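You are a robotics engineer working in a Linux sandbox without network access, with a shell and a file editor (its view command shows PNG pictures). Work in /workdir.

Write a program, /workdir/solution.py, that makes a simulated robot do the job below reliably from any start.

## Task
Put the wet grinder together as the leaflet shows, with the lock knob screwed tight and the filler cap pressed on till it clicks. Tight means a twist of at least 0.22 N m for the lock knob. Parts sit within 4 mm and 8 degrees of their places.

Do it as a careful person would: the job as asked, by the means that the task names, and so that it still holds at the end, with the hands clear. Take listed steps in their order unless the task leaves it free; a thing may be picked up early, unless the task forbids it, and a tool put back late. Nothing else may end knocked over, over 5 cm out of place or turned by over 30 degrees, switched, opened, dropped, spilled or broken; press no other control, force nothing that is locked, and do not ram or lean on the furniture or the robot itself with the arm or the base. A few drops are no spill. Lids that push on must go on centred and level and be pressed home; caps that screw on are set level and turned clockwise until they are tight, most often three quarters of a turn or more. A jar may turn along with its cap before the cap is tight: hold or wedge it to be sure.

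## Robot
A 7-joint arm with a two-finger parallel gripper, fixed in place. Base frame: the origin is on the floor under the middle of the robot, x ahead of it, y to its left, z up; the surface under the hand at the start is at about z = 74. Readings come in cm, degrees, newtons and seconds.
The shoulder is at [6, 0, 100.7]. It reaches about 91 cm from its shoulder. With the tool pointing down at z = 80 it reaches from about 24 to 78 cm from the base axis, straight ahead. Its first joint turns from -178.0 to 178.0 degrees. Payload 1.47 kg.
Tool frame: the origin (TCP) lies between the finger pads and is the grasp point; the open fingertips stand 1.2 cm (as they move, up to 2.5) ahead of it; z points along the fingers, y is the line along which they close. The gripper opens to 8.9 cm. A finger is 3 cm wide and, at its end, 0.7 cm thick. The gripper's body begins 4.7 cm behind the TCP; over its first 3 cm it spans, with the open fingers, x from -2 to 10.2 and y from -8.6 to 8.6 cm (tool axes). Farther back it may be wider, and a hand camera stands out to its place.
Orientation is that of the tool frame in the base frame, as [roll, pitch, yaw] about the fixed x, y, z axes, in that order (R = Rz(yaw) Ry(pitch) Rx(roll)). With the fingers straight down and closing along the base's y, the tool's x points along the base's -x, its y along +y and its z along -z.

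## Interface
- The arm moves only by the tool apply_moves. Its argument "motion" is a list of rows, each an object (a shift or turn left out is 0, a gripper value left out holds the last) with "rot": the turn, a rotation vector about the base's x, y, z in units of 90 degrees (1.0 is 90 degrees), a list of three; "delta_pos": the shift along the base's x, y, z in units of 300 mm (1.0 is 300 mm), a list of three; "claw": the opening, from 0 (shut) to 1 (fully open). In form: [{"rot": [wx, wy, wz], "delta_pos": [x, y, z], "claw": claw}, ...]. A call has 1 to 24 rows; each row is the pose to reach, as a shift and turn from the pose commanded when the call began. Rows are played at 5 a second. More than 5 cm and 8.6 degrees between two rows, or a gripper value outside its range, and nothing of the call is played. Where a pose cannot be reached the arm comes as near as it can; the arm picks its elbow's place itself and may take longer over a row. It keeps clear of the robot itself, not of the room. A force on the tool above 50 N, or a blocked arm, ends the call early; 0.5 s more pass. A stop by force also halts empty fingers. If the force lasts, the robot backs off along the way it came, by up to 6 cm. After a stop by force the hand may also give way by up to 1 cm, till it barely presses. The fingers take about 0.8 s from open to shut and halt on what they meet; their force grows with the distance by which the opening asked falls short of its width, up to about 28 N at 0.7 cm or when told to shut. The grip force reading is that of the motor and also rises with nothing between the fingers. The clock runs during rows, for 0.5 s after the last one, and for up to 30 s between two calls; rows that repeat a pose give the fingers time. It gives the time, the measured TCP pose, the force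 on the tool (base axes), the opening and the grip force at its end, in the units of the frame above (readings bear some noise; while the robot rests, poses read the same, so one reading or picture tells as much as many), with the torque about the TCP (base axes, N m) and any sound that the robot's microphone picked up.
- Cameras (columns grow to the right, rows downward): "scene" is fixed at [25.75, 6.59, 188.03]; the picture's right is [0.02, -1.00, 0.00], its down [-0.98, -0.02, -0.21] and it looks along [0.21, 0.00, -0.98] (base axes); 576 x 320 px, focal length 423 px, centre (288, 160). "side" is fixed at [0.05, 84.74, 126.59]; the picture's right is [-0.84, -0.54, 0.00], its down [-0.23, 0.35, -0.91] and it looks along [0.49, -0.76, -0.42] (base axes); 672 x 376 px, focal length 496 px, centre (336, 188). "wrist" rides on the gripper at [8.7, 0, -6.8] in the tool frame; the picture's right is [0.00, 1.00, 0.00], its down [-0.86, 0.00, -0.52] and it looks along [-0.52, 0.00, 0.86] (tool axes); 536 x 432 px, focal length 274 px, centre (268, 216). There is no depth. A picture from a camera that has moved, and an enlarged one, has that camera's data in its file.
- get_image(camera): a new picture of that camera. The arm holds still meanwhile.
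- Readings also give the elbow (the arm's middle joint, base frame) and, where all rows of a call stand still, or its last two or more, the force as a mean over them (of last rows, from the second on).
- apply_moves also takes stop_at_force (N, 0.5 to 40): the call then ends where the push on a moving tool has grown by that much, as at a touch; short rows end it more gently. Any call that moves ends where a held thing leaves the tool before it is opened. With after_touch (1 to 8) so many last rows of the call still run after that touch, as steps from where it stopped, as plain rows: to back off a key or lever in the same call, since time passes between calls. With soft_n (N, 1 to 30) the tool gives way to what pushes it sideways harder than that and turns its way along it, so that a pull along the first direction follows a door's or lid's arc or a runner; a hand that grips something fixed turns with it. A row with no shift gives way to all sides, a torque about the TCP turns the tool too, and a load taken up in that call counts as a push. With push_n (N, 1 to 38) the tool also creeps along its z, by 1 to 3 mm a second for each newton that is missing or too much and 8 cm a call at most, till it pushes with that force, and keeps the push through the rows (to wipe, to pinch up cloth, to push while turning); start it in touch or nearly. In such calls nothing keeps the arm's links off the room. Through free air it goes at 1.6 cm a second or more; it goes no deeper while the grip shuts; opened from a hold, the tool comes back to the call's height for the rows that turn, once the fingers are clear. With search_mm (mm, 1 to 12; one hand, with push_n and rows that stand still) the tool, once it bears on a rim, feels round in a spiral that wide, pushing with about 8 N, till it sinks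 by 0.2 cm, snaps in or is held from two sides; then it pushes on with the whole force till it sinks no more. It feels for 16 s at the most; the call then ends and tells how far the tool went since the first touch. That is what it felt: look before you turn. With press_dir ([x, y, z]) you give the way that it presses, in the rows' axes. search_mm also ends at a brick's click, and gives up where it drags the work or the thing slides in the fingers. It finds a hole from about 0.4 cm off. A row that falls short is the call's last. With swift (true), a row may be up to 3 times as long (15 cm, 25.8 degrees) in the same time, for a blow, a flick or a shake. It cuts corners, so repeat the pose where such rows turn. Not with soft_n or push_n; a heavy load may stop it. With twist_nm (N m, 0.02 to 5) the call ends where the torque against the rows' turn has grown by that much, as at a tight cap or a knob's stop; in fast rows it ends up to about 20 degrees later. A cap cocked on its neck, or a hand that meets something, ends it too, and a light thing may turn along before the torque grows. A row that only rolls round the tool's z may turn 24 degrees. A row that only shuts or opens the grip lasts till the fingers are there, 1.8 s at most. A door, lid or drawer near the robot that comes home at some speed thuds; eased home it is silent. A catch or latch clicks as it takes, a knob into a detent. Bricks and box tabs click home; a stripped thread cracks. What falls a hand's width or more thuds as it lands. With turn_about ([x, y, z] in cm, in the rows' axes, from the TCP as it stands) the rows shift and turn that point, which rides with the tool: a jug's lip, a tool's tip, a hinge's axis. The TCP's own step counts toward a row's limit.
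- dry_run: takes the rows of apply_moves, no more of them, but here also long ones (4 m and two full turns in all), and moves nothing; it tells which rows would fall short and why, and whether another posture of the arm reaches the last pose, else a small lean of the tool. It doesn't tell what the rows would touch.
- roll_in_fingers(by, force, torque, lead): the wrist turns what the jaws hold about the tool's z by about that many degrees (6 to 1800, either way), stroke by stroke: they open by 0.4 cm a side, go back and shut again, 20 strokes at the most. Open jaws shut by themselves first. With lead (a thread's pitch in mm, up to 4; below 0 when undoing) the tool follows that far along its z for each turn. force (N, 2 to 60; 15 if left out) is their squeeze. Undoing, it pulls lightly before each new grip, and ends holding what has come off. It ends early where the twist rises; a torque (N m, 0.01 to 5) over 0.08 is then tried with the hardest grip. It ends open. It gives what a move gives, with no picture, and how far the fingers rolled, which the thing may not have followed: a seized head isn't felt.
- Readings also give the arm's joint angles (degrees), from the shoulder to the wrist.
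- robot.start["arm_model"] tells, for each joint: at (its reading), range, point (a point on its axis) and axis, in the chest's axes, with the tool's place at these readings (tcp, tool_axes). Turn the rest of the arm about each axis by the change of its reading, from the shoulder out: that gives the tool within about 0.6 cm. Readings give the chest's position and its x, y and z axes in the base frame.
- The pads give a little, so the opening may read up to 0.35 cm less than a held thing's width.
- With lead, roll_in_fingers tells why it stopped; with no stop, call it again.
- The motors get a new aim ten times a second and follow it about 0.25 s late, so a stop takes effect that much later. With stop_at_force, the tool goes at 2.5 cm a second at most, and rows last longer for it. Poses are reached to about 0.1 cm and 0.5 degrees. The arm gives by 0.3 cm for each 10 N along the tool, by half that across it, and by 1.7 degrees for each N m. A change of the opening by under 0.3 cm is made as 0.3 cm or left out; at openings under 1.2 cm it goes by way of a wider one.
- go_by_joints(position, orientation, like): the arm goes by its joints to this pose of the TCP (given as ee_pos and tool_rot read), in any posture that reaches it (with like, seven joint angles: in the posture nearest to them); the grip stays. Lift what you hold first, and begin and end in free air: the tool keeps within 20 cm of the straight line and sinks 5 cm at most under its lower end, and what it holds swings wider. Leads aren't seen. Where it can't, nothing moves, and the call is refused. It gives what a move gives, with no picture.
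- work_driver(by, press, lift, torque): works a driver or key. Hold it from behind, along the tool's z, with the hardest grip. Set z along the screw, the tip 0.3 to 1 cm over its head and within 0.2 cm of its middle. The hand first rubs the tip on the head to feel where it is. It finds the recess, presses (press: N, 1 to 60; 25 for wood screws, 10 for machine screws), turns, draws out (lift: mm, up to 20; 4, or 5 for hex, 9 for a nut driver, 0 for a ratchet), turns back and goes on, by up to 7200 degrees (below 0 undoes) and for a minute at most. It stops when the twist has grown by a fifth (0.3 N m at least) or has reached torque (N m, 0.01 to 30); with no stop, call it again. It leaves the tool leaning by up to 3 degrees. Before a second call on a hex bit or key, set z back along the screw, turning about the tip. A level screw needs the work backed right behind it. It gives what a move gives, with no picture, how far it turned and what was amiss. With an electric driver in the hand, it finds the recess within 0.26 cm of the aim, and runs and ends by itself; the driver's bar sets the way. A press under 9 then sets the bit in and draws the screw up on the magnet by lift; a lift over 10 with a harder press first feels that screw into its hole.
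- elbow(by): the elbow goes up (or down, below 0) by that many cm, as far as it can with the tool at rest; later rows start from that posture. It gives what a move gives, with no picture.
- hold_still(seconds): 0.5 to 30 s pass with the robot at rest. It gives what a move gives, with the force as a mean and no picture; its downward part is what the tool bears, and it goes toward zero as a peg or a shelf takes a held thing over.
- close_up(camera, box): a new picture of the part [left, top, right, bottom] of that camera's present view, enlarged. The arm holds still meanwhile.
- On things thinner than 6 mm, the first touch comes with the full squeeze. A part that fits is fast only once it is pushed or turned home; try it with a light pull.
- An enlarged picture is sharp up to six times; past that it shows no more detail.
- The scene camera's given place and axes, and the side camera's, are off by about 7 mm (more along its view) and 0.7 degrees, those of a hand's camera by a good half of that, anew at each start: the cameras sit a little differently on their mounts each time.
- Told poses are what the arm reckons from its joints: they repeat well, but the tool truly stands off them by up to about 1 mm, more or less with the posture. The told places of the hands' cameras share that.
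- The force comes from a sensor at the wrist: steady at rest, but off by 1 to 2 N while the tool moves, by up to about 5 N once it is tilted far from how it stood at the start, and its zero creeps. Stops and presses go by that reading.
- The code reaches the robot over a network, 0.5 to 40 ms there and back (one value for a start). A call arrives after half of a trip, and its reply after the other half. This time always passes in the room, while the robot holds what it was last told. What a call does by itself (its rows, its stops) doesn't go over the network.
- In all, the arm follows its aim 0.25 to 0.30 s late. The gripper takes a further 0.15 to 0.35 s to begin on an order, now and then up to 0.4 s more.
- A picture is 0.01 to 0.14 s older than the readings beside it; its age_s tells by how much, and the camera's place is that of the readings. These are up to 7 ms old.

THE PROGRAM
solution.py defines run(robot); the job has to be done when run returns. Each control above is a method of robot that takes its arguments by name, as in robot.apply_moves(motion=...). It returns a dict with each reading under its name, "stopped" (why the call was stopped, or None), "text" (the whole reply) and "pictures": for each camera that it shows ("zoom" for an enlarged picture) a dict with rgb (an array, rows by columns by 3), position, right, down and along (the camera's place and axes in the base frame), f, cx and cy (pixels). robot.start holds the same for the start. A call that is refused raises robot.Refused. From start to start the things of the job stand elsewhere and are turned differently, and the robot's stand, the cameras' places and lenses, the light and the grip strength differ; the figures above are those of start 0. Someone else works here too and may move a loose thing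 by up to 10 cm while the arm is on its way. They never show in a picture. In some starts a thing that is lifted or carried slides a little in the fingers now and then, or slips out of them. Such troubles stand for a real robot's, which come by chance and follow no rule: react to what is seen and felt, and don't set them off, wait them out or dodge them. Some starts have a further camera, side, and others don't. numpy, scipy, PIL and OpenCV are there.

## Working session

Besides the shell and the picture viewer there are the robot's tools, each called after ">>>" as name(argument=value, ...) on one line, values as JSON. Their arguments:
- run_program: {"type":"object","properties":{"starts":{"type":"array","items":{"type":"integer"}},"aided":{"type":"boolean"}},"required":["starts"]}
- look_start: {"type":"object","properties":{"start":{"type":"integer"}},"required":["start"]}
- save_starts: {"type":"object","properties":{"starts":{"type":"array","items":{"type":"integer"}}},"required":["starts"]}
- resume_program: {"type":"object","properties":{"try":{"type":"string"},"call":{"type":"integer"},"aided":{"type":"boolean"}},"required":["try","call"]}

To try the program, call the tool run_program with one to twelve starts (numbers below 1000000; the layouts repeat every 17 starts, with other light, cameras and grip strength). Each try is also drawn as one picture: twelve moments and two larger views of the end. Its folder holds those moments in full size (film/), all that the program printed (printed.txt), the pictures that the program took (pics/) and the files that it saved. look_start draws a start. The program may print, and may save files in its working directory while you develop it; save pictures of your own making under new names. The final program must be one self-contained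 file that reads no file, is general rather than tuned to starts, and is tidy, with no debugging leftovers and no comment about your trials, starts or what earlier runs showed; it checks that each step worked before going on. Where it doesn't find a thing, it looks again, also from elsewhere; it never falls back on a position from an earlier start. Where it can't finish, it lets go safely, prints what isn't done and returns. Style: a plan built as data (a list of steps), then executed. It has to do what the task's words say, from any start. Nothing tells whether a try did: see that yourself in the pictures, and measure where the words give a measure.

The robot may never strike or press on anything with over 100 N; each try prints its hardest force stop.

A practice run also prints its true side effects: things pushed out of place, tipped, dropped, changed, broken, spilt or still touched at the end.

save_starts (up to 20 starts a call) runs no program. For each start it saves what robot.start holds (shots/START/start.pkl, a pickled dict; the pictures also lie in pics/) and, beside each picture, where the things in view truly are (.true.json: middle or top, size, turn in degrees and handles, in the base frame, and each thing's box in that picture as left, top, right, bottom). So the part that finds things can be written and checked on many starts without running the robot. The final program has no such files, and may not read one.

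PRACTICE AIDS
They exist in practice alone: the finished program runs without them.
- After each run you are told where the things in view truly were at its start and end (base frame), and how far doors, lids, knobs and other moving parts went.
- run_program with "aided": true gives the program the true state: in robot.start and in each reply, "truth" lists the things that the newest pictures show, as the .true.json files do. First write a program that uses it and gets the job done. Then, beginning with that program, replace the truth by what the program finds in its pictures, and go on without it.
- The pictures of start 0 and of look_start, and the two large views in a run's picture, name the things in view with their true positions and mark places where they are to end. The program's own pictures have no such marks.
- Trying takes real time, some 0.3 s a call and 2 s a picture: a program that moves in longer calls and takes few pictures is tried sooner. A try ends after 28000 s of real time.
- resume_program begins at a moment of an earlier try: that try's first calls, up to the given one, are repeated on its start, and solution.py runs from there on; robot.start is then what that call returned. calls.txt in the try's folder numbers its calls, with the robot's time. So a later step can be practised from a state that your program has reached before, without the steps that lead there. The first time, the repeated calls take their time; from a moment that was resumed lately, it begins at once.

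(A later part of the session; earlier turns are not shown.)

View /workdir/dev/m1.png

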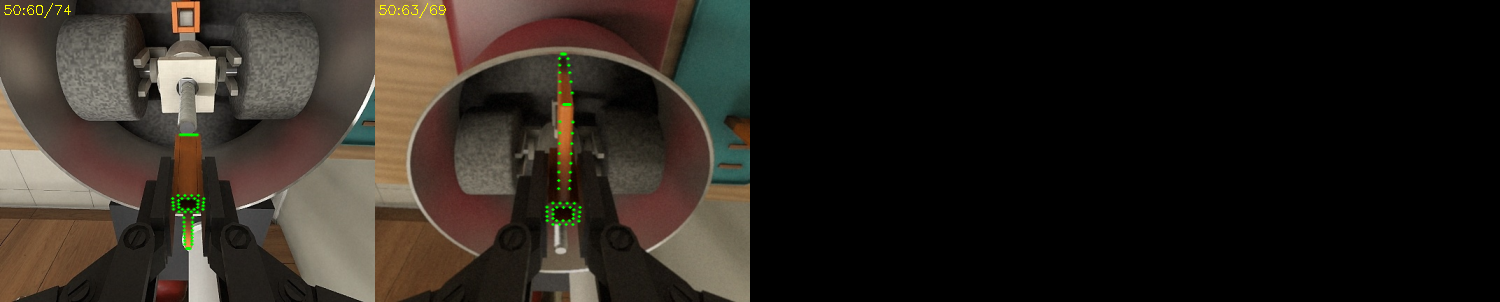

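```bash
cd /workdir/dev; wc -l src/*.py; cat src/e_bench.py
```

```text
  103 src/a_geo.py
  256 src/b_shapes.py
  174 src/c_vision.py
  182 src/d_arm.py
  260 src/e_bench.py
  409 src/f_work.py
   15 src/g_run.py
 1399 total
# ---------------------------------------------------------------- the bench: what stands where

@dataclass(eq=False)
class Thing:
    name: str
    kind: Kind
    pose: Optional[np.ndarray] = None       # where it was last seen
    seated: bool = False

    @property
    def place(self):
        return self.pose[:3, 3]


LARGE = (TRAY, GRINDER, DRUM, LID)
FOOT = SHOULDER * (1, 1, 0) + TABLE * UP
STANDING = (0.5, 0.5, 0.3, 0, 0, 4)     # the slack of a part that stands upright

# Turn of the hand, pitch, and where the spindle's tip then stands in the camera's frame.
CALIBRATION_VIEWS = [(0, 0, (0, 0, 16)), (60, -30, (-8, 0, 14)), (120, 0, (0, 0, 16)), (0, -25, (0, -8, 22)),
                     (-60, -30, (8, 0, 14)), (-120, 0, (0, 2.5, 15)), (0, 20, (0, -7, 14)), (0, 0, (0, -6, 13))]


def at_ease(angle):
    """A tool pose high above everything, toward a bearing."""
    return hand(SHOULDER + 35 * direction(angle) + 17 * UP, angle + 180, -15)


def wide_lookouts(angle):
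    """Places from which to look for a large thing: each a point, a height, a radius and a heading."""
    return [(FOOT + far * direction(angle + a), 48, 45, None)
            for far, a in ((50, 5), (55, 25), (45, -20), (45, 50), (60, 0), (65, 35))]


class Bench:
    def __init__(self, robot, parts):
        self.robot, self.arm, self.table = robot, Arm(robot), TABLE
        self.tray, self.grinder, self.parts = Thing('tray', TRAY), Thing('grinder', GRINDER), parts
        self.spindle = Thing('spindle', STUD)
        self.posts, self.mistaken = [], []
        self.load, self.held = None, None       # the part in the fingers and its pose in the tool's frame

    # Moving about.

    def heights(self, margin, without=None):
        solids = [mapped(thing.pose, solid) for thing in self.known(self.load, without) for solid in thing.kind.solids]
        solids += [mapped(post, WIPER_POST) for post in self.posts if not without or apart(post, without.pose) > 1]
        if self.tray.pose is not None:
            solids += [mapped(self.tray.pose, solid) for solid in (TRAY_FLOOR, *LEAFLET)]
        return HeightMap(solids, margin, self.table)

    def level(self, kind, places):
        """How high the origin of a loose thing is when it stands at these places."""
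        if kind in (TRAY, GRINDER) or self.spindle.pose is None:
            return kind.height + self.table
        solids = [mapped(self.tray.pose, TRAY_FLOOR), *(mapped(self.grinder.pose, s) for s in GRINDER.solids[:2])]
        solids += [mapped(drum.pose, DRUM.solids[1]) for drum in self.parts if drum.kind is DRUM and drum.seated]
        return kind.height + HeightMap(solids, 0, self.table).under(places)

    def bulk(self):
        """Points on the hand and on what it holds, in the tool's frame."""
        points = [HAND_POINTS, finger_points(self.arm.opening, 1.0)]
        return np.vstack(points + [mapped(self.held, solid) for solid in (self.load.kind.solids if self.load else [])])

    def route(self, goal):
        """The poses by which to go up, across and down to a goal: the lowest way clear of everything."""
        start, bulk = self.arm.tool, self.bulk()

        def ascent(pose, level):
            """The poses by which to rise from a pose to a level, drawing in where the arm is too short."""
            top = lifted(pose, max(0.0, level - pose[2, 3]))
            straight = drawn_in = top
            while not reachable(straight) and straight[2, 3] > pose[2, 3] + 0.5:
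                straight = lifted(straight, -0.5)
            for _ in range(40):
                if reachable(drawn_in):
                    break
                drawn_in = shifted(drawn_in, -direction(bearing(top[:3, 3])))
            return [straight, drawn_in]

        def free(first, last):
            at, turn = blend(first, last)
            if apart(first, last) < 0.01 and turn < 0.1:
                return True
            shares = np.linspace(0, 1, int(max(distance(first, last), turn / 4)) + 2)
            return all(reachable(pose, 0.8) and room.gap(pose, bulk) > margin for pose in map(at, shares))

        for margin in (2.0, 1.0, 0.4):
            room = self.heights(margin)
            for level in np.arange(min(start[2, 3], goal[2, 3]), 126.0, 1.5):
                route = [start, *ascent(start, level), *ascent(goal, level)[::-1], goal]
                if all(free(*leg) for leg in zip(route, route[1:])):
                    return [last for first, last in zip(route, route[1:]) if not np.allclose(first, last, atol=1e-3)]
        raise Trouble('there is no clear way for the hand')

    def travel(self, goal, speed=3.5):
        for pose in self.route(goal):
            self.arm.move(pose, speed)

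    def sighting(self, point, tool, sight):
        """The tool pose, turned like this one, from which a point stands at sight in the camera's frame."""
        return shifted(tool, point - mapped(tool @ self.arm.lens, sight))

    def look_down(self, point, height, facing=None):
        """Bring the camera over a point, if possible with the picture's top or bottom toward facing."""
        room, bulk, options = self.heights(2.0), self.bulk(), []
        easy = bearing(point) + 180
        headings = [(abs(turn) / 40, easy + turn) for turn in range(-120, 121, 30)]
        headings += [] if facing is None else [(-6, facing), (-6, facing + 180)]
        for (cost, heading), pitch, rise, back in product(headings, (-18, -28), (0, 4, 8, 14), (0, 5, 10, 20)):
            eye = point + (height + rise) * UP - back * direction(bearing(point))
            cost += rise + 1.5 * back + (pitch if height > 40 else -pitch) / 10
            options.append((cost, self.sighting(eye, hand(eye, heading, pitch), 0 * UP)))
        for _, tool in sorted(options, key=lambda option: option[0]):
            if comfortable(tool) and room.gap(tool, bulk) > 2.0:
                return self.travel(tool)
        raise Trouble('there is no place to look from')

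    # Finding things.

    def candidates(self, view, kind, around, span, known=()):
        """The likeliest (merit, pose) pairs for a thing of this kind in a view."""
        places, found, large = grid(around, span, kind.step), [], kind in LARGE
        places[:, 2] = self.level(kind, places)
        for other in known:
            if not large and other.kind not in LARGE:
                places = places[norm((places - other.place)[:, :2], axis=1) > 1.8]
        turns = [frame(yaw=a) for a in np.arange(0, kind.period or 1, 4 if large else 8)]
        for _, pose in search(view, kind, turns, places, kind.step, True, 4 if large else 6):
            for start in [pose, *(pose @ twin for twin in kind.twins)]:
                if large:
                    fitted, merit, _ = fit([view], kind, start, (1, 1, 1, 0, 0, 5 * bool(kind.period)), 2 * kind.step)
                else:
                    fitted, merit = refind(view, kind, start, 5 * kind.step, STANDING, 9)
                    merit *= 1.0 if (abs(inv(self.tray.pose) @ fitted)[:2, 3] < (21, 10)).all() else 0.75
                merit *= likeness(view, kind, fitted, coloured=kind is STONE)
                found.append((merit, lifted(fitted, (pose - fitted)[2, 3])))
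        return found

    def known(self, *without):
        return [thing for thing in (self.tray, self.grinder, *self.parts)
                if thing.pose is not None and thing not in without]

    def vacant(self, kind, pose, others):
        """Whether a thing of this kind could stand at a pose, given where the others are."""
        if any(other is kind and distance(pose, wrong) < 1.8 for other, wrong in self.mistaken):
            return False
        if kind in (DRUM, LID):
            return all(apart(pose, other.pose) > (18 if other.kind in (DRUM, LID) else 10)
                       for other in others if other.kind in LARGE and not other.seated)
        return kind in LARGE or all(distance(pose, other.pose) > 1.8 for other in others if other.kind not in LARGE)

    def identify(self, view, things, around, span):
        """Give each of these things the best free match that the view has; gives those that got none."""
        offers = [(merit, pose, kind) for kind in dict.fromkeys(thing.kind for thing in things)
                  for merit, pose in self.candidates(view, kind, around, span, self.known(*things))
                  if merit > kind.least]
        missing = list(things)
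        for _, pose, kind in sorted(offers, key=lambda offer: (offer[2] in (DRUM, LID, SPRING), -offer[0])):
            thing = next((thing for thing in missing if thing.kind is kind), None)
            if thing and self.vacant(kind, pose, self.known(*missing)):
                thing.pose = pose
                missing.remove(thing)
        return missing

    def find(self, things, lookouts):
        """Look down from one place after another till all these things are found."""
        for point, height, radius, facing in lookouts:
            with suppress(Trouble):
                self.look_down(point, height, facing)
            things = self.identify(self.arm.look(point, radius), things, point, 1.3 * radius)
            if not things:
                return
        raise Trouble('not found: ' + ', '.join(thing.name for thing in things))

    def survey(self):
        """Take up an easy posture, find everything, and learn how the camera sits on the hand."""
        picture = self.robot.get_image(camera='scene')['pictures']['scene']
        view = View(picture, camera_of(picture))
        shown = [offer for kind in (GRINDER, TRAY) for offer in sorted(
            self.candidates(view, kind, FOOT, 75), key=lambda offer: -offer[0])[:1] if offer[0] > 0.1]
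        angle = bearing(shown[0][1][:3, 3]) if shown else 0.0
        self.arm.unwind(at_ease(angle))
        large = [self.tray, self.grinder] + [part for part in self.parts if part.kind in LARGE]
        self.find(large, wide_lookouts(angle))
        self.find([self.tray], [(self.tray.place, 46, 36, yaw_of(self.tray.pose) + 90)] + wide_lookouts(angle))
        if self.tray.pose[:3, 0] @ direction(bearing(self.tray.place)) < 0:
            self.tray.pose = self.tray.pose @ frame(yaw=180)
        self.calibrate()
        self.find([part for part in self.parts if part not in large], self.lookouts())
        self.posts = [lifted(part.pose, self.table - part.place[2]) for part in self.parts if part.kind is WIPER]

    def lookouts(self):
        """Places from which to look for a small part: over the tray, then round about it."""
        across, tray = yaw_of(self.tray.pose) + 90, self.tray.pose
        return ([(self.tray.place, 35, 23, across)]
                + [(mapped(tray, (x, 0, 0)), 28, 14, facing) for facing in (across, None) for x in (-12, 11)]
                + [(mapped(tray, (x, y, 0)), 27, 20, None) for x, y in product((0, -16, 13), (-14, 14))])

    def calibrate(self):
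        """Look at the spindle's tip from all sides: that tells its place and the camera's mount."""
        arm = self.arm
        for _ in range(3):
            self.find([self.grinder], [(mapped(self.grinder.pose, (3, y, 0)), 45, 30, None) for y in (0, 8, -8)])
            tip, views, seeds = self.grinder.pose @ frame(STUD.height * UP), [], []
            for turn, pitch, sight in CALIBRATION_VIEWS:
                tool = hand(0 * UP, bearing(tip[:3, 3]) + 180 + turn, pitch)
                tools = [self.sighting(tip[:3, 3], tool, np.multiply(sight, near)) for near in (1, 0.92, 0.84)]
                for tool in list(filter(comfortable, tools))[:1]:
                    self.travel(tool)
                    view = arm.look(tip[:3, 3], STUD.size)
                    seed, quality = refind(view, STUD, tip, 1.2, (0.3, 0.3, 0.1, 0, 0, 0))
                    if quality > 0.6:
                        views, seeds = views + [view], seeds + [seed]
                        tip = np.mean(seeds, 0)
            if len(views) >= 5:
                tip, quality, mount = fit(views, STUD, tip, (1, 1, 1, 0, 0, 0), 0.15, (0.4,) * 3 + (0.5,) * 3, seeds)
                if quality > 0.4:
                    arm.lens, self.table = arm.lens @ mount, tip[2, 3] - STUD.height
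                    self.spindle.pose, self.grinder.pose = tip, tip @ frame(-STUD.height * UP)
                    return
        raise Trouble('the spindle could not be measured')

    def track(self, view, around):
        """Notice loose parts that are no longer where they were; gives those not found again."""
        astray = []
        for part in self.parts:
            if not part.seated and part.pose is not None and view.shows(part.place[None])[0]:
                pose, quality = refind(view, part.kind, part.pose, 0.5, STANDING)
                if quality * likeness(view, part.kind, pose) < 0.12:
                    astray.append(part)
        return self.identify(view, astray, around, 22) if astray else []

    def grounded(self, kind, pose):
        """The pose, kept at a height that the surface under it allows."""
        level = self.level(kind, pose[:3, 3])
        return lifted(pose, np.clip(pose[2, 3], level - kind.perch - 0.15, level + 0.15) - pose[2, 3])

    def locate(self, part):
        """Measure a loose part from straight above; gives the close picture of it."""
        for _ in range(6):
            above = part.place
            elsewhere = wide_lookouts(bearing(self.grinder.place)) if part.kind in LARGE else self.lookouts()
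            self.look_down(above, 19)
            if part in self.track(self.arm.look(), above):
                self.find([part], [(above, 36, 28, None)] + elsewhere)
            if norm(part.place - above) > 2.5:
                continue
            view = self.arm.look(part.place, part.kind.size)
            starts = [part.pose, *(part.pose @ twin for twin in part.kind.twins)]
            fits = [refind(view, part.kind, start, 0.8, STANDING, 6) for start in starts]
            pose, quality = max(fits, key=lambda found: found[1] * likeness(view, part.kind, found[0]))
            if quality > 0.55:
                part.pose = self.grounded(part.kind, pose)
                return view
            self.mistaken.append((part.kind, part.pose))
            self.find([part], elsewhere)
        raise Trouble('it could not be measured')
```

```bash
cd /workdir/dev; cat src/d_arm.py; cat src/g_run.py
```

```text
# ---------------------------------------------------------------- room for the hand

class HeightMap:
    """The height of whatever stands on the table, with every solid widened by a margin."""
    CORNER, CELL, CELLS = np.array([-25.0, -100.0]), 0.1, (2000, 1350)

    def __init__(self, solids, margin, table):
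        self.heights = np.full(self.CELLS, table, np.float32)
        for solid in sorted(solids, key=lambda points: points[:, 2].max()):
            hull, top = cv2.convexHull(self.cells(solid)), float(solid[:, 2].max())
            cv2.fillConvexPoly(self.heights, hull, top)
            cv2.polylines(self.heights, [hull], True, top, max(1, round(2 * margin / self.CELL)))

    def cells(self, points):
        cells = np.rint((points[..., :2] - self.CORNER) / self.CELL)
        return np.clip(cells, 0, np.array(self.CELLS[::-1]) - 1).astype(np.int32)

    def under(self, points):
        cells = self.cells(points)
        return self.heights[cells[..., 1], cells[..., 0]]

    def gap(self, pose, points):
        points = mapped(pose, points)
        return (points[:, 2] - self.under(points)).min()


def finger_points(opening, spacing):
    y, tip = opening / 2, fingertip(opening)
    link = [block((-0.9, 0.9), (y + 1.2 + s, y + 1.9 + s), (tip - 3.7 - 1.15 * s,) * 2, spacing)
            for s in np.arange(0, 2.9, 0.4)]
    finger = np.vstack([block((-1.55, 1.55), (y, y + 0.7), (tip, tip - 1.15), spacing),
                        block((-1.55, 1.55), (y, y + 1.35), (tip - 1.15, tip - 4.3), spacing), *link])
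    return np.vstack([finger, finger * (1, -1, 1)])


HAND_POINTS = np.vstack([
    block((-2.0, 2.8), (-5, 5), (-4.7, -8), 0.8), block((-3.0, 3.3), (-5, 5), (-8.3, -15), 1.0),
    block((-5.7, -3.3), (-1.7, 1.7), (-8.3, -12.3), 0.8), block((-6, 6), (-6, 6), (-17, -29), 2.0),
    mapped(frame((9.3, 0, -8.6), pitch=-31), block(*[(-1.3, 1.3)] * 3, 0.8)),
    mapped(frame((5.8, 0, -11.0), pitch=-30), block((-2.8, 2.8), (-0.6, 0.6), (-0.5, 0.5), 0.8))])


def wrist_turn(pose):
    """Roughly the angle of the last joint at a tool pose."""
    return wrap(180.0 + bearing(pose[:3, 3]) - yaw_of(pose))


def reachable(pose, spare=0.0):
    place, along = pose[:3, 3], pose[:3, 2]
    outward = direction(bearing(place - 24.7 * along))
    across = outward - (outward @ along) * along
    wrist = place - 24.7 * along - 7.6 * across / norm(across) - SHOULDER
    return norm(wrist) < 63.5 + spare and wrist @ outward > 14 - 4 * spare


def comfortable(pose):
    return reachable(pose) and abs(wrist_turn(pose)) < (150 if pose[2, 2] < -0.97 else 135)


def blend(start, goal, wound=None):
    """A straight move as a function of its share, and its turn, the way round that the last joint allows."""
    wound = wrist_turn(start) if wound is None else wound
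    first, last = yaw_of(start), yaw_of(goal)
    needed = wound - wrist_turn(goal) + wrap(bearing(goal[:3, 3]) - bearing(start[:3, 3]))
    spin = needed + wrap(last - first - needed)
    lean = turn_between(frame(yaw=-first) @ start, frame(yaw=-last) @ goal)

    def at(share):
        pose = frame(yaw=first + share * spin) @ nudge([0, 0, 0, *share * lean]) @ frame(yaw=-first) @ start
        pose[:3, 3] = start[:3, 3] + share * (goal[:3, 3] - start[:3, 3])
        return pose
    return at, abs(spin) + norm(lean)


# ---------------------------------------------------------------- the arm

class Arm:
    def __init__(self, robot):
        self.robot, self.state, self.sounds = robot, robot.start, ''
        self.wrist = robot.start['pictures']['wrist']
        self.lens = inv(self.tool) @ camera_of(self.wrist)      # the camera in the tool's frame
        self.aim = self.tool                                    # the pose last commanded
        self.holding = None                                     # the width of what the fingers hold

    @property
    def tool(self):
        roll, pitch, yaw = self.state['tool_rot']
        return frame(self.state['ee_pos'], yaw, pitch, roll)

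    @property
    def opening(self):
        return self.state['width']

    def call(self, control, aim=None, **arguments):
        """Work one of the robot's controls, which is to end at aim; tells whether it was stopped early."""
        try:
            self.state = getattr(self.robot, control)(**arguments)
        except self.robot.Refused as refusal:
            raise Trouble(f'{control} was refused: {refusal}')
        stopped = self.state['stopped'] or ''
        self.aim = self.tool if stopped or aim is None else aim
        self.sounds += self.state['text'].partition('heard')[2].partition('\n')[0]
        if self.holding and ('left the tool' in stopped or self.opening < 0.8 * self.holding):
            self.holding = None
            raise Trouble('it slipped out of the fingers')
        return bool(stopped)

    def play(self, poses, **options):
        rows = [{'delta_pos': ((pose[:3, 3] - self.aim[:3, 3]) / 30).tolist(),
                 'rot': (turn_between(self.aim, pose) / 90).tolist()} for pose in poses]
        return self.call('apply_moves', poses[-1], motion=rows, **options)

    def move(self, goal, speed=3.5):
        """Go straight through free air to a pose, by at most speed cm a row, starting and ending softly."""
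        at, turn = blend(self.aim, goal, self.state['joint angles'][6])
        rows = int(1.5 * max(distance(self.aim, goal) / speed, turn / 8.0, 1.5)) + 1
        if rows > 23:
            self.move(at(0.5), speed)
            return self.move(goal, speed)
        path = [at(s * s * (3 - 2 * s)) for s in np.arange(rows + 1) / rows]
        if self.play(path[1:] + [goal]):
            raise Trouble(f'the arm was stopped: {self.state["stopped"]}')
        missed = distance(self.tool, goal)
        if missed > 1.0 or norm(self.state['force'][:2]) > 11:
            self.play(path[-2::-1])
            self.aim = self.tool
            raise Trouble('the arm fell short of its aim or touched something')
        if missed > 0.2 or norm(turn_between(self.tool, goal)) > 0.8:
            self.aim = self.tool

    def unwind(self, goal):
        """Go to a pose in free air with the elbow up and the wrist untwisted."""
        self.call('go_by_joints', position=goal[:3, 3].tolist(),
                  orientation=Rotation.from_matrix(goal[:3, :3]).as_euler('xyz', degrees=True).tolist(),
                  like=[float(bearing(goal[:3, 3])), 0, 0, 100, 0, 85, float(wrist_turn(goal))])
        if distance(self.tool, goal) > 1.2:
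            raise Trouble('the arm fell short of its aim')

    def creep(self, goal, step=0.25, force=None):
        """Go straight to a pose in even steps; tells whether the force guard stopped it."""
        back = (self.aim - goal)[:3, 3]
        rows = int(norm(back) / step) + 1
        poses = [shifted(goal, back * (1 - k / rows)) for k in range(1, rows + 1)]
        guard = {'stop_at_force': force} if force else {}
        return any(self.play(poses[first:first + 24], **guard) for first in range(0, rows, 24))

    def settle(self, goal):
        """Come down onto a pose from just above it, taking out the sideways error on the way."""
        self.creep(lifted(goal, 0.35), 0.3)
        self.aim = shifted(self.aim, (self.tool - self.aim)[:3, 3] * (1, 1, 0))
        self.creep(goal, 0.2)

    def feel(self, force):
        """Push down, feeling round for the way in."""
        self.call('apply_moves', motion=[{}] * 2, push_n=force, search_mm=3, press_dir=[0, 0, -1])

    def roll(self, angle, step, sink=0.0, **options):
        """Turn about the upright, clockwise below 0; tells whether the turn was stopped."""
        rows, place = int(abs(angle) / step) + 1, self.aim[:3, 3]
        return self.call('apply_moves', lifted(swung(self.aim, place, angle * UP), -sink), **options, motion=[
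            {'rot': [0, 0, angle / 90 * k / rows], 'delta_pos': [0, 0, -sink / 30 * k / rows]}
            for k in range(1, rows + 1)])

    def grip(self, opening):
        self.holding = None
        self.call('apply_moves', self.aim, motion=[{'claw': float(np.clip(opening / FULL_OPENING, 0, 1))}] * 2)

    def look(self, point=None, radius=0.0):
        """A wrist picture: the whole view, or enlarged round a point."""
        if point is None:
            picture = self.robot.get_image(camera='wrist')['pictures']['wrist']
        else:
            size = np.array(self.wrist['rgb'].shape[1::-1])
            local = mapped(inv(self.tool @ self.lens), point)
            scale = self.wrist['f'] / max(local[2], 1.0)
            half = size / 2 * np.clip(2 * radius * scale / size[1], 1 / 6, 1)
            middle = np.clip((self.wrist['cx'], self.wrist['cy']) + scale * local[:2], half, size - half)
            box = np.clip([middle - half, middle + half], 0, size).ravel().tolist()
            picture = self.robot.close_up(camera='wrist', box=box)['pictures']['zoom']
        return View(picture, self.tool @ self.lens, self.tool, self.opening)




def run(robot):
    fitter, undone = Fitter(robot), list(PLAN)
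    try:
        fitter.bench.survey()
        while undone:
            fitter.carry_out(undone[0])
            undone.pop(0)
    except Trouble as trouble:
        print(f'Giving up: {trouble}.  Not done: ' + ', '.join(f'{step.action} {step.part}' for step in undone))
    try:
        fitter.stand_clear()
    except Trouble as trouble:
        print(f'The hand could not be drawn back: {trouble}')
```

```bash
cd /workdir/dev; cat src/f_work.py
```

```text
# ---------------------------------------------------------------- the plan

PARTS = {'drive ring': RING, 'drum': DRUM, 'nylon washer': WASHER, 'roller holder': HOLDER,
         'first stone': STONE, 'second stone': STONE, 'first wiper': WIPER, 'second wiper': WIPER,
         'pressure plate': PLATE, 'spring': SPRING, 'lock knob': KNOB, 'lid': LID, 'filler cap': CAP}


@dataclass(frozen=True)
class Step:
    action: str                 # the method of Fitter that does it
    part: str
    guide: str                  # the thing from which the seat is measured
    seats: tuple                # poses of the part in the guide's frame; any free one will do
    entry: float = 0.0          # the part first meets the others this far above its seat
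    guard: float = 4.0          # the force, in N, that counts as a touch
    play: float = 0.4           # a touch this far above the seat counts as home
    grips: tuple = ()           # in place of the kind's own
    detour: 'Step' = None       # where to set the part down first if there is little room to grip it


def on_axis(height, yaw=0.0):
    return (frame(height * UP, yaw),)


def either_side(angle, radius, height):
    return tuple(frame(yaw=a) @ frame((radius, 0, height)) for a in (angle, angle + 180))


def tipped(angle, y=0.0):
    """The drum rolled about a point of its underside, in its own frame."""
    return frame((0, y, -DRUM.height), roll=angle) @ frame((0, -y, DRUM.height))


# A stone has small flats round it: set down on one, it does not roll off and turn the holder.
STONE_SEATS = tuple(seat @ frame(roll=roll) for seat in either_side(90, 5.75, -4.1) for roll in (-6, 6))
RING_ASIDE = Step('place', 'drive ring', 'spindle', (frame((0, -7.0, -14.7)),), grips=leaning(0.95, 1.0))

PLAN = [
    Step('place', 'drive ring', 'spindle', on_axis(-14.7), 15.9, detour=RING_ASIDE),
    Step('place', 'drum', 'spindle', on_axis(-6.25), 14.7, guard=8.0),
    Step('place', 'nylon washer', 'spindle', on_axis(-5.8), 6.3),
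    Step('place', 'roller holder', 'spindle', on_axis(-4.9, 1.0), 10.8),
    Step('align', 'roller holder', 'spindle', on_axis(-4.9, 1.0), grips=(Grip(0.75),)),
    Step('place', 'first stone', 'roller holder', STONE_SEATS, 6.2),
    Step('place', 'second stone', 'roller holder', STONE_SEATS, 6.2),
    Step('place', 'first wiper', 'roller holder', either_side(0, 3.6, -1.0), 3.9, guard=6.0, play=0.2),
    Step('place', 'second wiper', 'roller holder', either_side(0, 3.6, -1.0), 3.9, guard=6.0, play=0.2),
    Step('place', 'pressure plate', 'spindle', on_axis(-3.2), 4.9),
    Step('place', 'spring', 'spindle', on_axis(-1.4), 3.2),
    Step('place', 'lock knob', 'spindle', on_axis(1.66), 0.7, guard=3.0, play=0.3),
    Step('tighten', 'lock knob', 'spindle', on_axis(0.85), 0.8, grips=(Grip(1.5),)),
    Step('place', 'lid', 'spindle', on_axis(3.2), 1.5),
    Step('place', 'filler cap', 'lid', on_axis(0.3), 1.1, guard=12.0),
    Step('press', 'filler cap', 'lid', on_axis(0.3), guard=16.0),
]

TIGHT = 0.32            # N m
THREAD_LEAD = 0.125
STROKE = 240.0
FIRM_GRIP = 24.5        # N; enough to carry the drum upright
DRUM_LEAN = 24.0
RUB = 0.2
IN_PLACE = (0.3, 0.3, 0.05, 0, 0, 4)        # the slack of a part whose height is known
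SEATED = (0.1, 0.1, 0.4, 1, 1, 4)
IN_HAND = (0.1, 0.1, 0.1, 2, 2, 2)          # the slack of a part between the fingers
SLIDING = (0.02, 0.02, 0.5, 0.3, 0.3, 0.3)  # of one that may have slid down
SHIFTING = (0.1, 0.1, 0.3, 0.5, 0.5, 0.5)   # or sideways too
SWINGING = (0.1, 0.1, 0.3, 3, 3, 2)         # and of one that may also have turned
HEAVY = (DRUM, STONE, LID)


# ---------------------------------------------------------------- doing a step

class Fitter:
    def __init__(self, robot):
        self.things = {name: Thing(name, kind) for name, kind in PARTS.items()}
        self.bench = Bench(robot, list(self.things.values()))
        self.arm, self.things['spindle'] = self.bench.arm, self.bench.spindle
        self.as_seen = None     # how the camera saw the held part when the fingers had just shut

    def next_part(self, step):
        """Of two like parts, the one nearer the grinder goes first, while its choice of seats is free."""
        part = self.things[step.part]
        twin = min((other for other in self.bench.parts if other.kind is part.kind and not other.seated),
                   key=lambda other: distance(other.pose, self.bench.grinder.pose))
        part.pose, twin.pose = twin.pose, part.pose
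        return part

    def choose(self, step, part):
        """The handiest way: its cost, the turn by which the part is taken, the grip, and the seat."""
        bench, kind, guide = self.bench, part.kind, self.things[step.guide].pose
        tight, roomy = bench.heights(0.15, part), bench.heights(0.5, part)
        fingers = np.vstack([finger_points(kind.width + more, 0.35) for more in (0.5, kind.gap)])

        def cost(tool, rise):
            if not (comfortable(tool) and reachable(lifted(tool, rise))):
                return np.inf
            if tight.gap(tool, fingers) < 0.05 or tight.gap(tool, HAND_POINTS) < 0.3:
                return np.inf
            cramped = 1.5 * (roomy.gap(tool, fingers) < 0.05) + 5 * (roomy.gap(tool, HAND_POINTS) < 0.6)
            return abs(wrist_turn(tool)) / 100 + cramped

        seats = [seat for seat in step.seats if not any(
            other.seated and other.kind is kind and distance(other.pose, guide @ seat) < 2 for other in bench.parts)]
        seats, options = [seat @ turn for seat in seats for turn in kind.alike()], []
        grips = step.grips or kind.grips
        for grip in grips:
            tool = kind.tool(grip)
            taking, turn = min(((cost(part.pose @ turn @ tool, grip.depth + 3.5), turn) for turn in kind.alike()),
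                               key=lambda option: option[0])
            placing, seat = min(((cost(guide @ seat @ tool, step.entry + 2.5), seat) for seat in seats),
                                key=lambda option: option[0])
            options.append((taking + placing + abs(grip.pitch - grips[0].pitch) / 5, turn, grip, seat))
        return min(options, key=lambda option: option[0])

    def pick(self, part, grip, top_view):
        bench, arm, kind, tool = self.bench, self.arm, part.kind, part.kind.tool(grip)
        above = grip.depth + (3.8 if kind is STONE else 0.0)
        arm.grip(kind.width + kind.gap)
        bench.travel(lifted(part.pose @ tool, above + 3.0))
        view = arm.look(part.place, kind.size)
        seen, quality = refind(view, kind, part.pose, 0.5, IN_PLACE, 3)
        pose = fit([top_view, view], kind, part.pose, STANDING, 0.2, seeds=[part.pose, seen])[0]
        if quality < 0.45 or distance(pose, part.pose) > 0.6:
            raise Trouble('it is not where it was')
        part.pose, goal = pose, pose @ tool
        arm.creep(lifted(goal, above + 1.2), 0.6)
        arm.settle(lifted(goal, above + 0.4))
        if arm.creep(goal, 0.3, force=5) and distance(arm.tool, goal) > 0.3:
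            raise Trouble('the fingers met something on the way down')
        arm.grip(0)
        if abs(arm.opening - kind.width) > 0.35:
            raise Trouble('the fingers did not close on it')
        off = inv(arm.tool) @ goal
        bench.load, arm.holding, arm.sounds = part, arm.opening, ''
        bench.held = nudge([off[0, 3], 0, off[2, 3], 0, turn_between(np.eye(4), off)[1], 0]) @ inv(tool)
        pose, quality, _ = fit([arm.look(part.place, kind.size)], kind, arm.tool @ bench.held, IN_HAND, 0.15)
        self.as_seen = inv(arm.tool) @ pose if quality > 0.4 else bench.held

    def check_hold(self, touched=False):
        """Allow for any slide of the part between the fingers: the simplest motion that explains the picture."""
        bench, tool, kind = self.bench, self.arm.tool, self.bench.load.kind
        before, across = tool @ self.as_seen, tool[:3, 1]
        place, rising = before[:3, 3], UP - across[2] * across
        view = self.arm.look(place, kind.size + 1.0)
        plumb = place + np.arange(-3.6 if kind is DRUM else -1.8, 0.31, 0.06)[:, None] * rising
        plane = (plumb[:, None] + np.arange(-0.6, 0.61, 0.06)[:, None] * tool[:3, 0]).reshape(-1, 3)
        motions = [(1.2, [0], plumb, SLIDING)]
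        if kind.swings:
            motions.append((1.4, range(-30, 31, 2), plane, SWINGING))
        elif touched or kind in HEAVY:
            motions.append((1.4, [0], plane, SHIFTING))
        guesses = [(1.0, before, IN_HAND), (1.1, before, SLIDING)]
        for handicap, angles, places, slack in motions:
            turns = [nudge([0, 0, 0, *angle * across]) @ shifted(before, -place) for angle in angles]
            guesses += [(handicap, start, slack) for _, start in search(view, kind, turns, places, 0.08)]
        best, now = 0.1, before
        for handicap, start, slack in guesses:
            pose, quality, _ = fit([view], kind, start, slack, 0.12)
            merit = quality * likeness(view, kind, pose) / handicap
            if quality > 0.4 and merit > best:
                best, now = merit, pose
        if distance(now, before) > 0.1 or kind.swings and norm(turn_between(before, now)) > 2.5:
            now = inv(tool) @ now
            bench.held, self.as_seen = now @ inv(self.as_seen) @ bench.held, now

    def overlook(self, thing, tool):
        """A close picture of a thing from above, with the hand turned as nearly like tool as it can be."""
        bench, room, bulk = self.bench, self.bench.heights(2.0), self.bench.bulk()
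        for turn, far in product((0, 25, -25, 50, -50, 90, -90, 135, -135, 180), range(13, 28)):
            lookout = bench.sighting(thing.place, frame(yaw=turn) @ tool, (0, -0.44 * far, 0.9 * far))
            if comfortable(lookout) and room.gap(lookout, bulk) > 2.0:
                bench.travel(lookout)
                break
        return self.arm.look(thing.place, thing.kind.size)

    def sight(self, guide, tool):
        """Measure the guide afresh, with the hand turned as it will be at the seat."""
        pose, quality = refind(self.overlook(guide, tool), guide.kind, guide.pose,
                               0.6, (0.3, 0.3, 0.01, 0, 0, 4 * (guide.kind is HOLDER)), 9)
        if quality < 0.5:
            raise Trouble(f'the {guide.name} is not where it was')
        guide.pose = pose

    def lift(self, part):
        """Take up the load; gives the angle by which it is tipped, which eases it for a weak grip."""
        arm, lean = self.arm, 0.0
        if part.kind is DRUM and arm.state['grasp_force'] < FIRM_GRIP:
            side = np.sign(mapped(inv(part.pose), self.bench.grinder.place)[1])
            lean, shares = side * DRUM_LEAN, (1 - np.cos(np.linspace(0, np.pi, 15)[1:])) / 2
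            arm.play([part.pose @ tipped(lean * share, -10.2 * side) @ inv(part.pose) @ arm.aim for share in shares])
        arm.move(lifted(arm.aim, 2.5), 0.6)
        return lean

    def carry(self, pose):
        """Bring the held part to a pose.  A heavy one is looked at before it passes over anything."""
        bench, heavy = self.bench, self.bench.load.kind in HEAVY
        if heavy:
            for waypoint in bench.route(pose @ inv(bench.held))[:-1][:1]:
                self.arm.move(waypoint, 2.0)
                self.check_hold()
        bench.travel(pose @ inv(bench.held), 2.0 if heavy else 3.0)
        self.check_hold()

    def straighten(self, step, seat, lean):
        """Right the tipped drum as it goes over the stud, then let it rub on the shaft, which bears part of it."""
        depths = np.linspace(0.2, step.entry - 0.8, 24)
        path = [lifted(seat, step.entry - depth) @ frame((0, np.interp(depth, (6.3, 7.5), (0, RUB)), 0))
                @ tipped(np.interp(depth, (0, 4.4), (lean, 0))) @ inv(self.bench.held) for depth in depths]
        self.arm.play(path, stop_at_force=18)

    def lower(self, step, seat):
        """Go down till the part is home, feeling for the way where it catches."""
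        arm, feels = self.arm, 0

        def short():
            return (arm.tool @ self.bench.held - seat)[2, 3]

        for _ in range(9):
            before = short()
            arm.creep(lifted(arm.aim, -0.45 - before), 0.2, force=step.guard)
            if short() > step.play and before - short() < 0.1:
                self.check_hold(touched=True)
                if short() > step.play:
                    if feels == 2:
                        return False
                    arm.feel(10)
                    feels += 1
            if short() <= step.play:
                return True
        return False

    def release(self, part, pose):
        self.arm.grip(part.kind.width + part.kind.gap)
        self.bench.load, part.pose = None, pose
        self.withdraw(3.0)

    def withdraw(self, height):
        if self.arm.creep(self.arm.aim @ frame((0, 0, -height)), 0.5, force=8):
            raise Trouble('the fingers caught on something')

    def sits(self, part):
        """Whether a part is seen where it should be, at a second look from above if need be."""
        def seen(view):
            pose, quality = refind(view, kind, part.pose, 0.5, SEATED, 30 if kind is KNOB else 6)
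            return quality * likeness(view, kind, pose) > least and distance(pose, part.pose) < leeway

        kind = part.kind
        least, leeway = (0.1, 0.7) if kind is STONE else (0.17, 0.35)
        return seen(self.arm.look(part.place, kind.size + 0.5)) or seen(self.overlook(part, self.arm.tool))

    def fell_home(self, step, part):
        """Whether a part that was last seen over a seat sits there now."""
        last_seen = part.pose
        for seat in step.seats:
            part.pose = self.things[step.guide].pose @ seat
            if apart(part.pose, last_seen) < 3.0 and self.sits(part):
                return True
        part.pose = last_seen
        return False

    def transfer(self, step, part):
        """Take a part from where it lies to its seat."""
        bench, arm, guide, kind = self.bench, self.arm, self.things[step.guide], part.kind
        top_view = bench.locate(part)
        cost, turn, grip, seat = self.choose(step, part)
        if step.detour and cost > 1.5:
            self.transfer(step.detour, part)
            top_view = bench.locate(part)
            cost, turn, grip, seat = self.choose(step, part)
        if cost == np.inf:
            raise Trouble('there is no room to grip it')
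        part.pose = part.pose @ turn
        self.pick(part, grip, top_view)
        lean = self.lift(part)
        for _ in range(3):
            if step.entry and kind not in (DRUM, LID):
                self.sight(guide, guide.pose @ seat @ inv(bench.held))
            self.carry(lifted(guide.pose @ seat @ tipped(lean), step.entry + 2.5))
            goal = guide.pose @ seat @ tipped(lean) @ inv(bench.held)
            arm.move(lifted(goal, step.entry + 1.3), 1.0)
            arm.settle(lifted(goal, step.entry + 0.4))
            if lean:
                self.straighten(step, guide.pose @ seat, lean)
            if self.lower(step, guide.pose @ seat):
                break
            arm.creep(lifted(arm.aim, goal[2, 3] + step.entry + 2.5 - arm.aim[2, 3]), 0.4)
        else:
            raise Trouble('it does not go on')
        self.release(part, guide.pose @ seat)
        arm.move(lifted(arm.aim, grip.depth + 2.0 + 3.8 * (kind is STONE)))
        if not self.sits(part):
            raise Trouble('it does not sit in its place')

    def reach_round(self, goal, opening):
        """Bring the open fingers down round a seated part."""
        self.arm.grip(opening)
        self.bench.travel(lifted(goal, 4.0))
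        self.arm.creep(lifted(goal, 2.3), 0.6)
        self.arm.settle(lifted(goal, 1.9))
        if self.arm.creep(goal, 0.3, force=5):
            raise Trouble('the fingers met something on the way down')

    # The actions of the plan.

    def place(self, step):
        part = self.next_part(step)
        if not self.fell_home(step, part):
            self.transfer(step, part)
        part.seated = True

    def align(self, step):
        """Turn the holder within its play on the spindle till its pegs lie along the grinder."""
        arm, holder, tool, opening = self.arm, self.things[step.part], HOLDER.tool(step.grips[0]), 4.3
        seat = min((self.things[step.guide].pose @ step.seats[0] @ turn for turn in HOLDER.alike()),
                   key=lambda pose: abs(wrist_turn(pose @ tool)))
        for tolerance in (1.2, 1.2, 2.0, 3.0):
            self.sight(holder, seat @ tool)
            error = wrap(2 * (yaw_of(seat) - yaw_of(holder.pose))) / 2
            if abs(error) < tolerance:
                return
            self.reach_round(seat @ frame(yaw=-error) @ tool, opening)
            arm.grip(0)
            arm.roll(error, 1.5, twist_nm=0.5)
            arm.grip(opening)
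            self.withdraw(3.0)
            holder.pose = seat
        raise Trouble('it does not stay in line')

    def tighten(self, step):
        """Turn the knob, stroke by stroke, till two strokes running end at the twist that is wanted."""
        arm, knob, stops = self.arm, self.things[step.part], 0
        seat, opening = self.things[step.guide].pose @ step.seats[0], KNOB.width + KNOB.gap
        wound = frame(seat[:3, 3], bearing(seat[:3, 3]) + 180 + STROKE / 2) @ KNOB.tool(step.grips[0])
        self.reach_round(lifted(wound, step.entry), opening)
        for _ in range(16):
            arm.grip(0)
            angle, step_angle = (-40, 2.5) if stops else (-STROKE, 15.5)
            stopped = arm.roll(angle, step_angle, THREAD_LEAD * -angle / 360, twist_nm=TIGHT)
            stops = stops + 1 if stopped and 'torque' in arm.state['stopped'] else 0
            arm.grip(opening)
            if stops == 2:
                knob.pose = frame(seat[:3, 3], yaw_of(arm.tool))
                self.withdraw(step.grips[0].depth + 5.0)
                if not self.sits(knob):
                    raise Trouble('it jams before it is down')
                return
            arm.roll((yaw_of(wound) - yaw_of(arm.aim) + 20) % 360 - 20, 20)
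        raise Trouble('the knob does not get tight')

    def press(self, step):
        """Press the cap with the fingertips if it has not clicked yet."""
        arm, cap = self.arm, self.things[step.part]
        if 'snap' in arm.sounds:
            return
        goal = hand(cap.place + fingertip(2.0) * UP, bearing(cap.place) + 180)
        arm.grip(2.0)
        self.bench.travel(lifted(goal, 3.0))
        arm.creep(lifted(goal, 0.8), 0.5)
        arm.creep(lifted(goal, -0.9), 0.1, force=step.guard)
        self.withdraw(5.0)
        if 'snap' not in arm.sounds:
            raise Trouble('it does not click')

    # When something goes wrong.

    def recover(self):
        """Get the hand free after a mishap, leaving the part where it can be taken again."""
        bench, arm, part = self.bench, self.arm, self.bench.load
        if part and arm.holding:
            goal = part.pose @ inv(bench.held)
            bench.travel(lifted(goal, 2.5), 2.0)
            arm.creep(lifted(goal, -0.1), 0.25, force=4)
            self.release(part, part.pose)
        elif part:
            pose = arm.tool @ bench.held
            self.release(part, frame((*pose[:2, 3], bench.level(part.kind, pose[:3, 3])), yaw_of(pose)))
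        else:
            arm.grip(arm.opening + 1.0)
            self.withdraw(3.0)

    def free_hand(self):
        for _ in range(3):
            with suppress(Trouble):
                self.recover()
            if not self.bench.load:
                return
        raise Trouble('the part in the hand cannot be put down')

    def carry_out(self, step):
        for _ in range(5):
            try:
                if abs(self.arm.state['joint angles'][2]) > 75:
                    self.stand_clear()
                    self.arm.unwind(self.arm.aim)
                return getattr(self, step.action)(step)
            except Trouble as trouble:
                print(f'{step.action} {step.part}: {trouble}')
                self.free_hand()
        raise Trouble(f'could not {step.action} the {step.part}')

    def stand_clear(self):
        """Let go of anything still held, on whatever lies below it, and draw the hand back."""
        arm = self.arm
        if self.bench.load:
            with suppress(Trouble):
                arm.creep(lifted(arm.aim, TABLE - arm.aim[2, 3]), 0.5, force=4)
            self.release(self.bench.load, arm.tool @ self.bench.held)
        self.bench.travel(at_ease(bearing(arm.tool[:3, 3])))
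```

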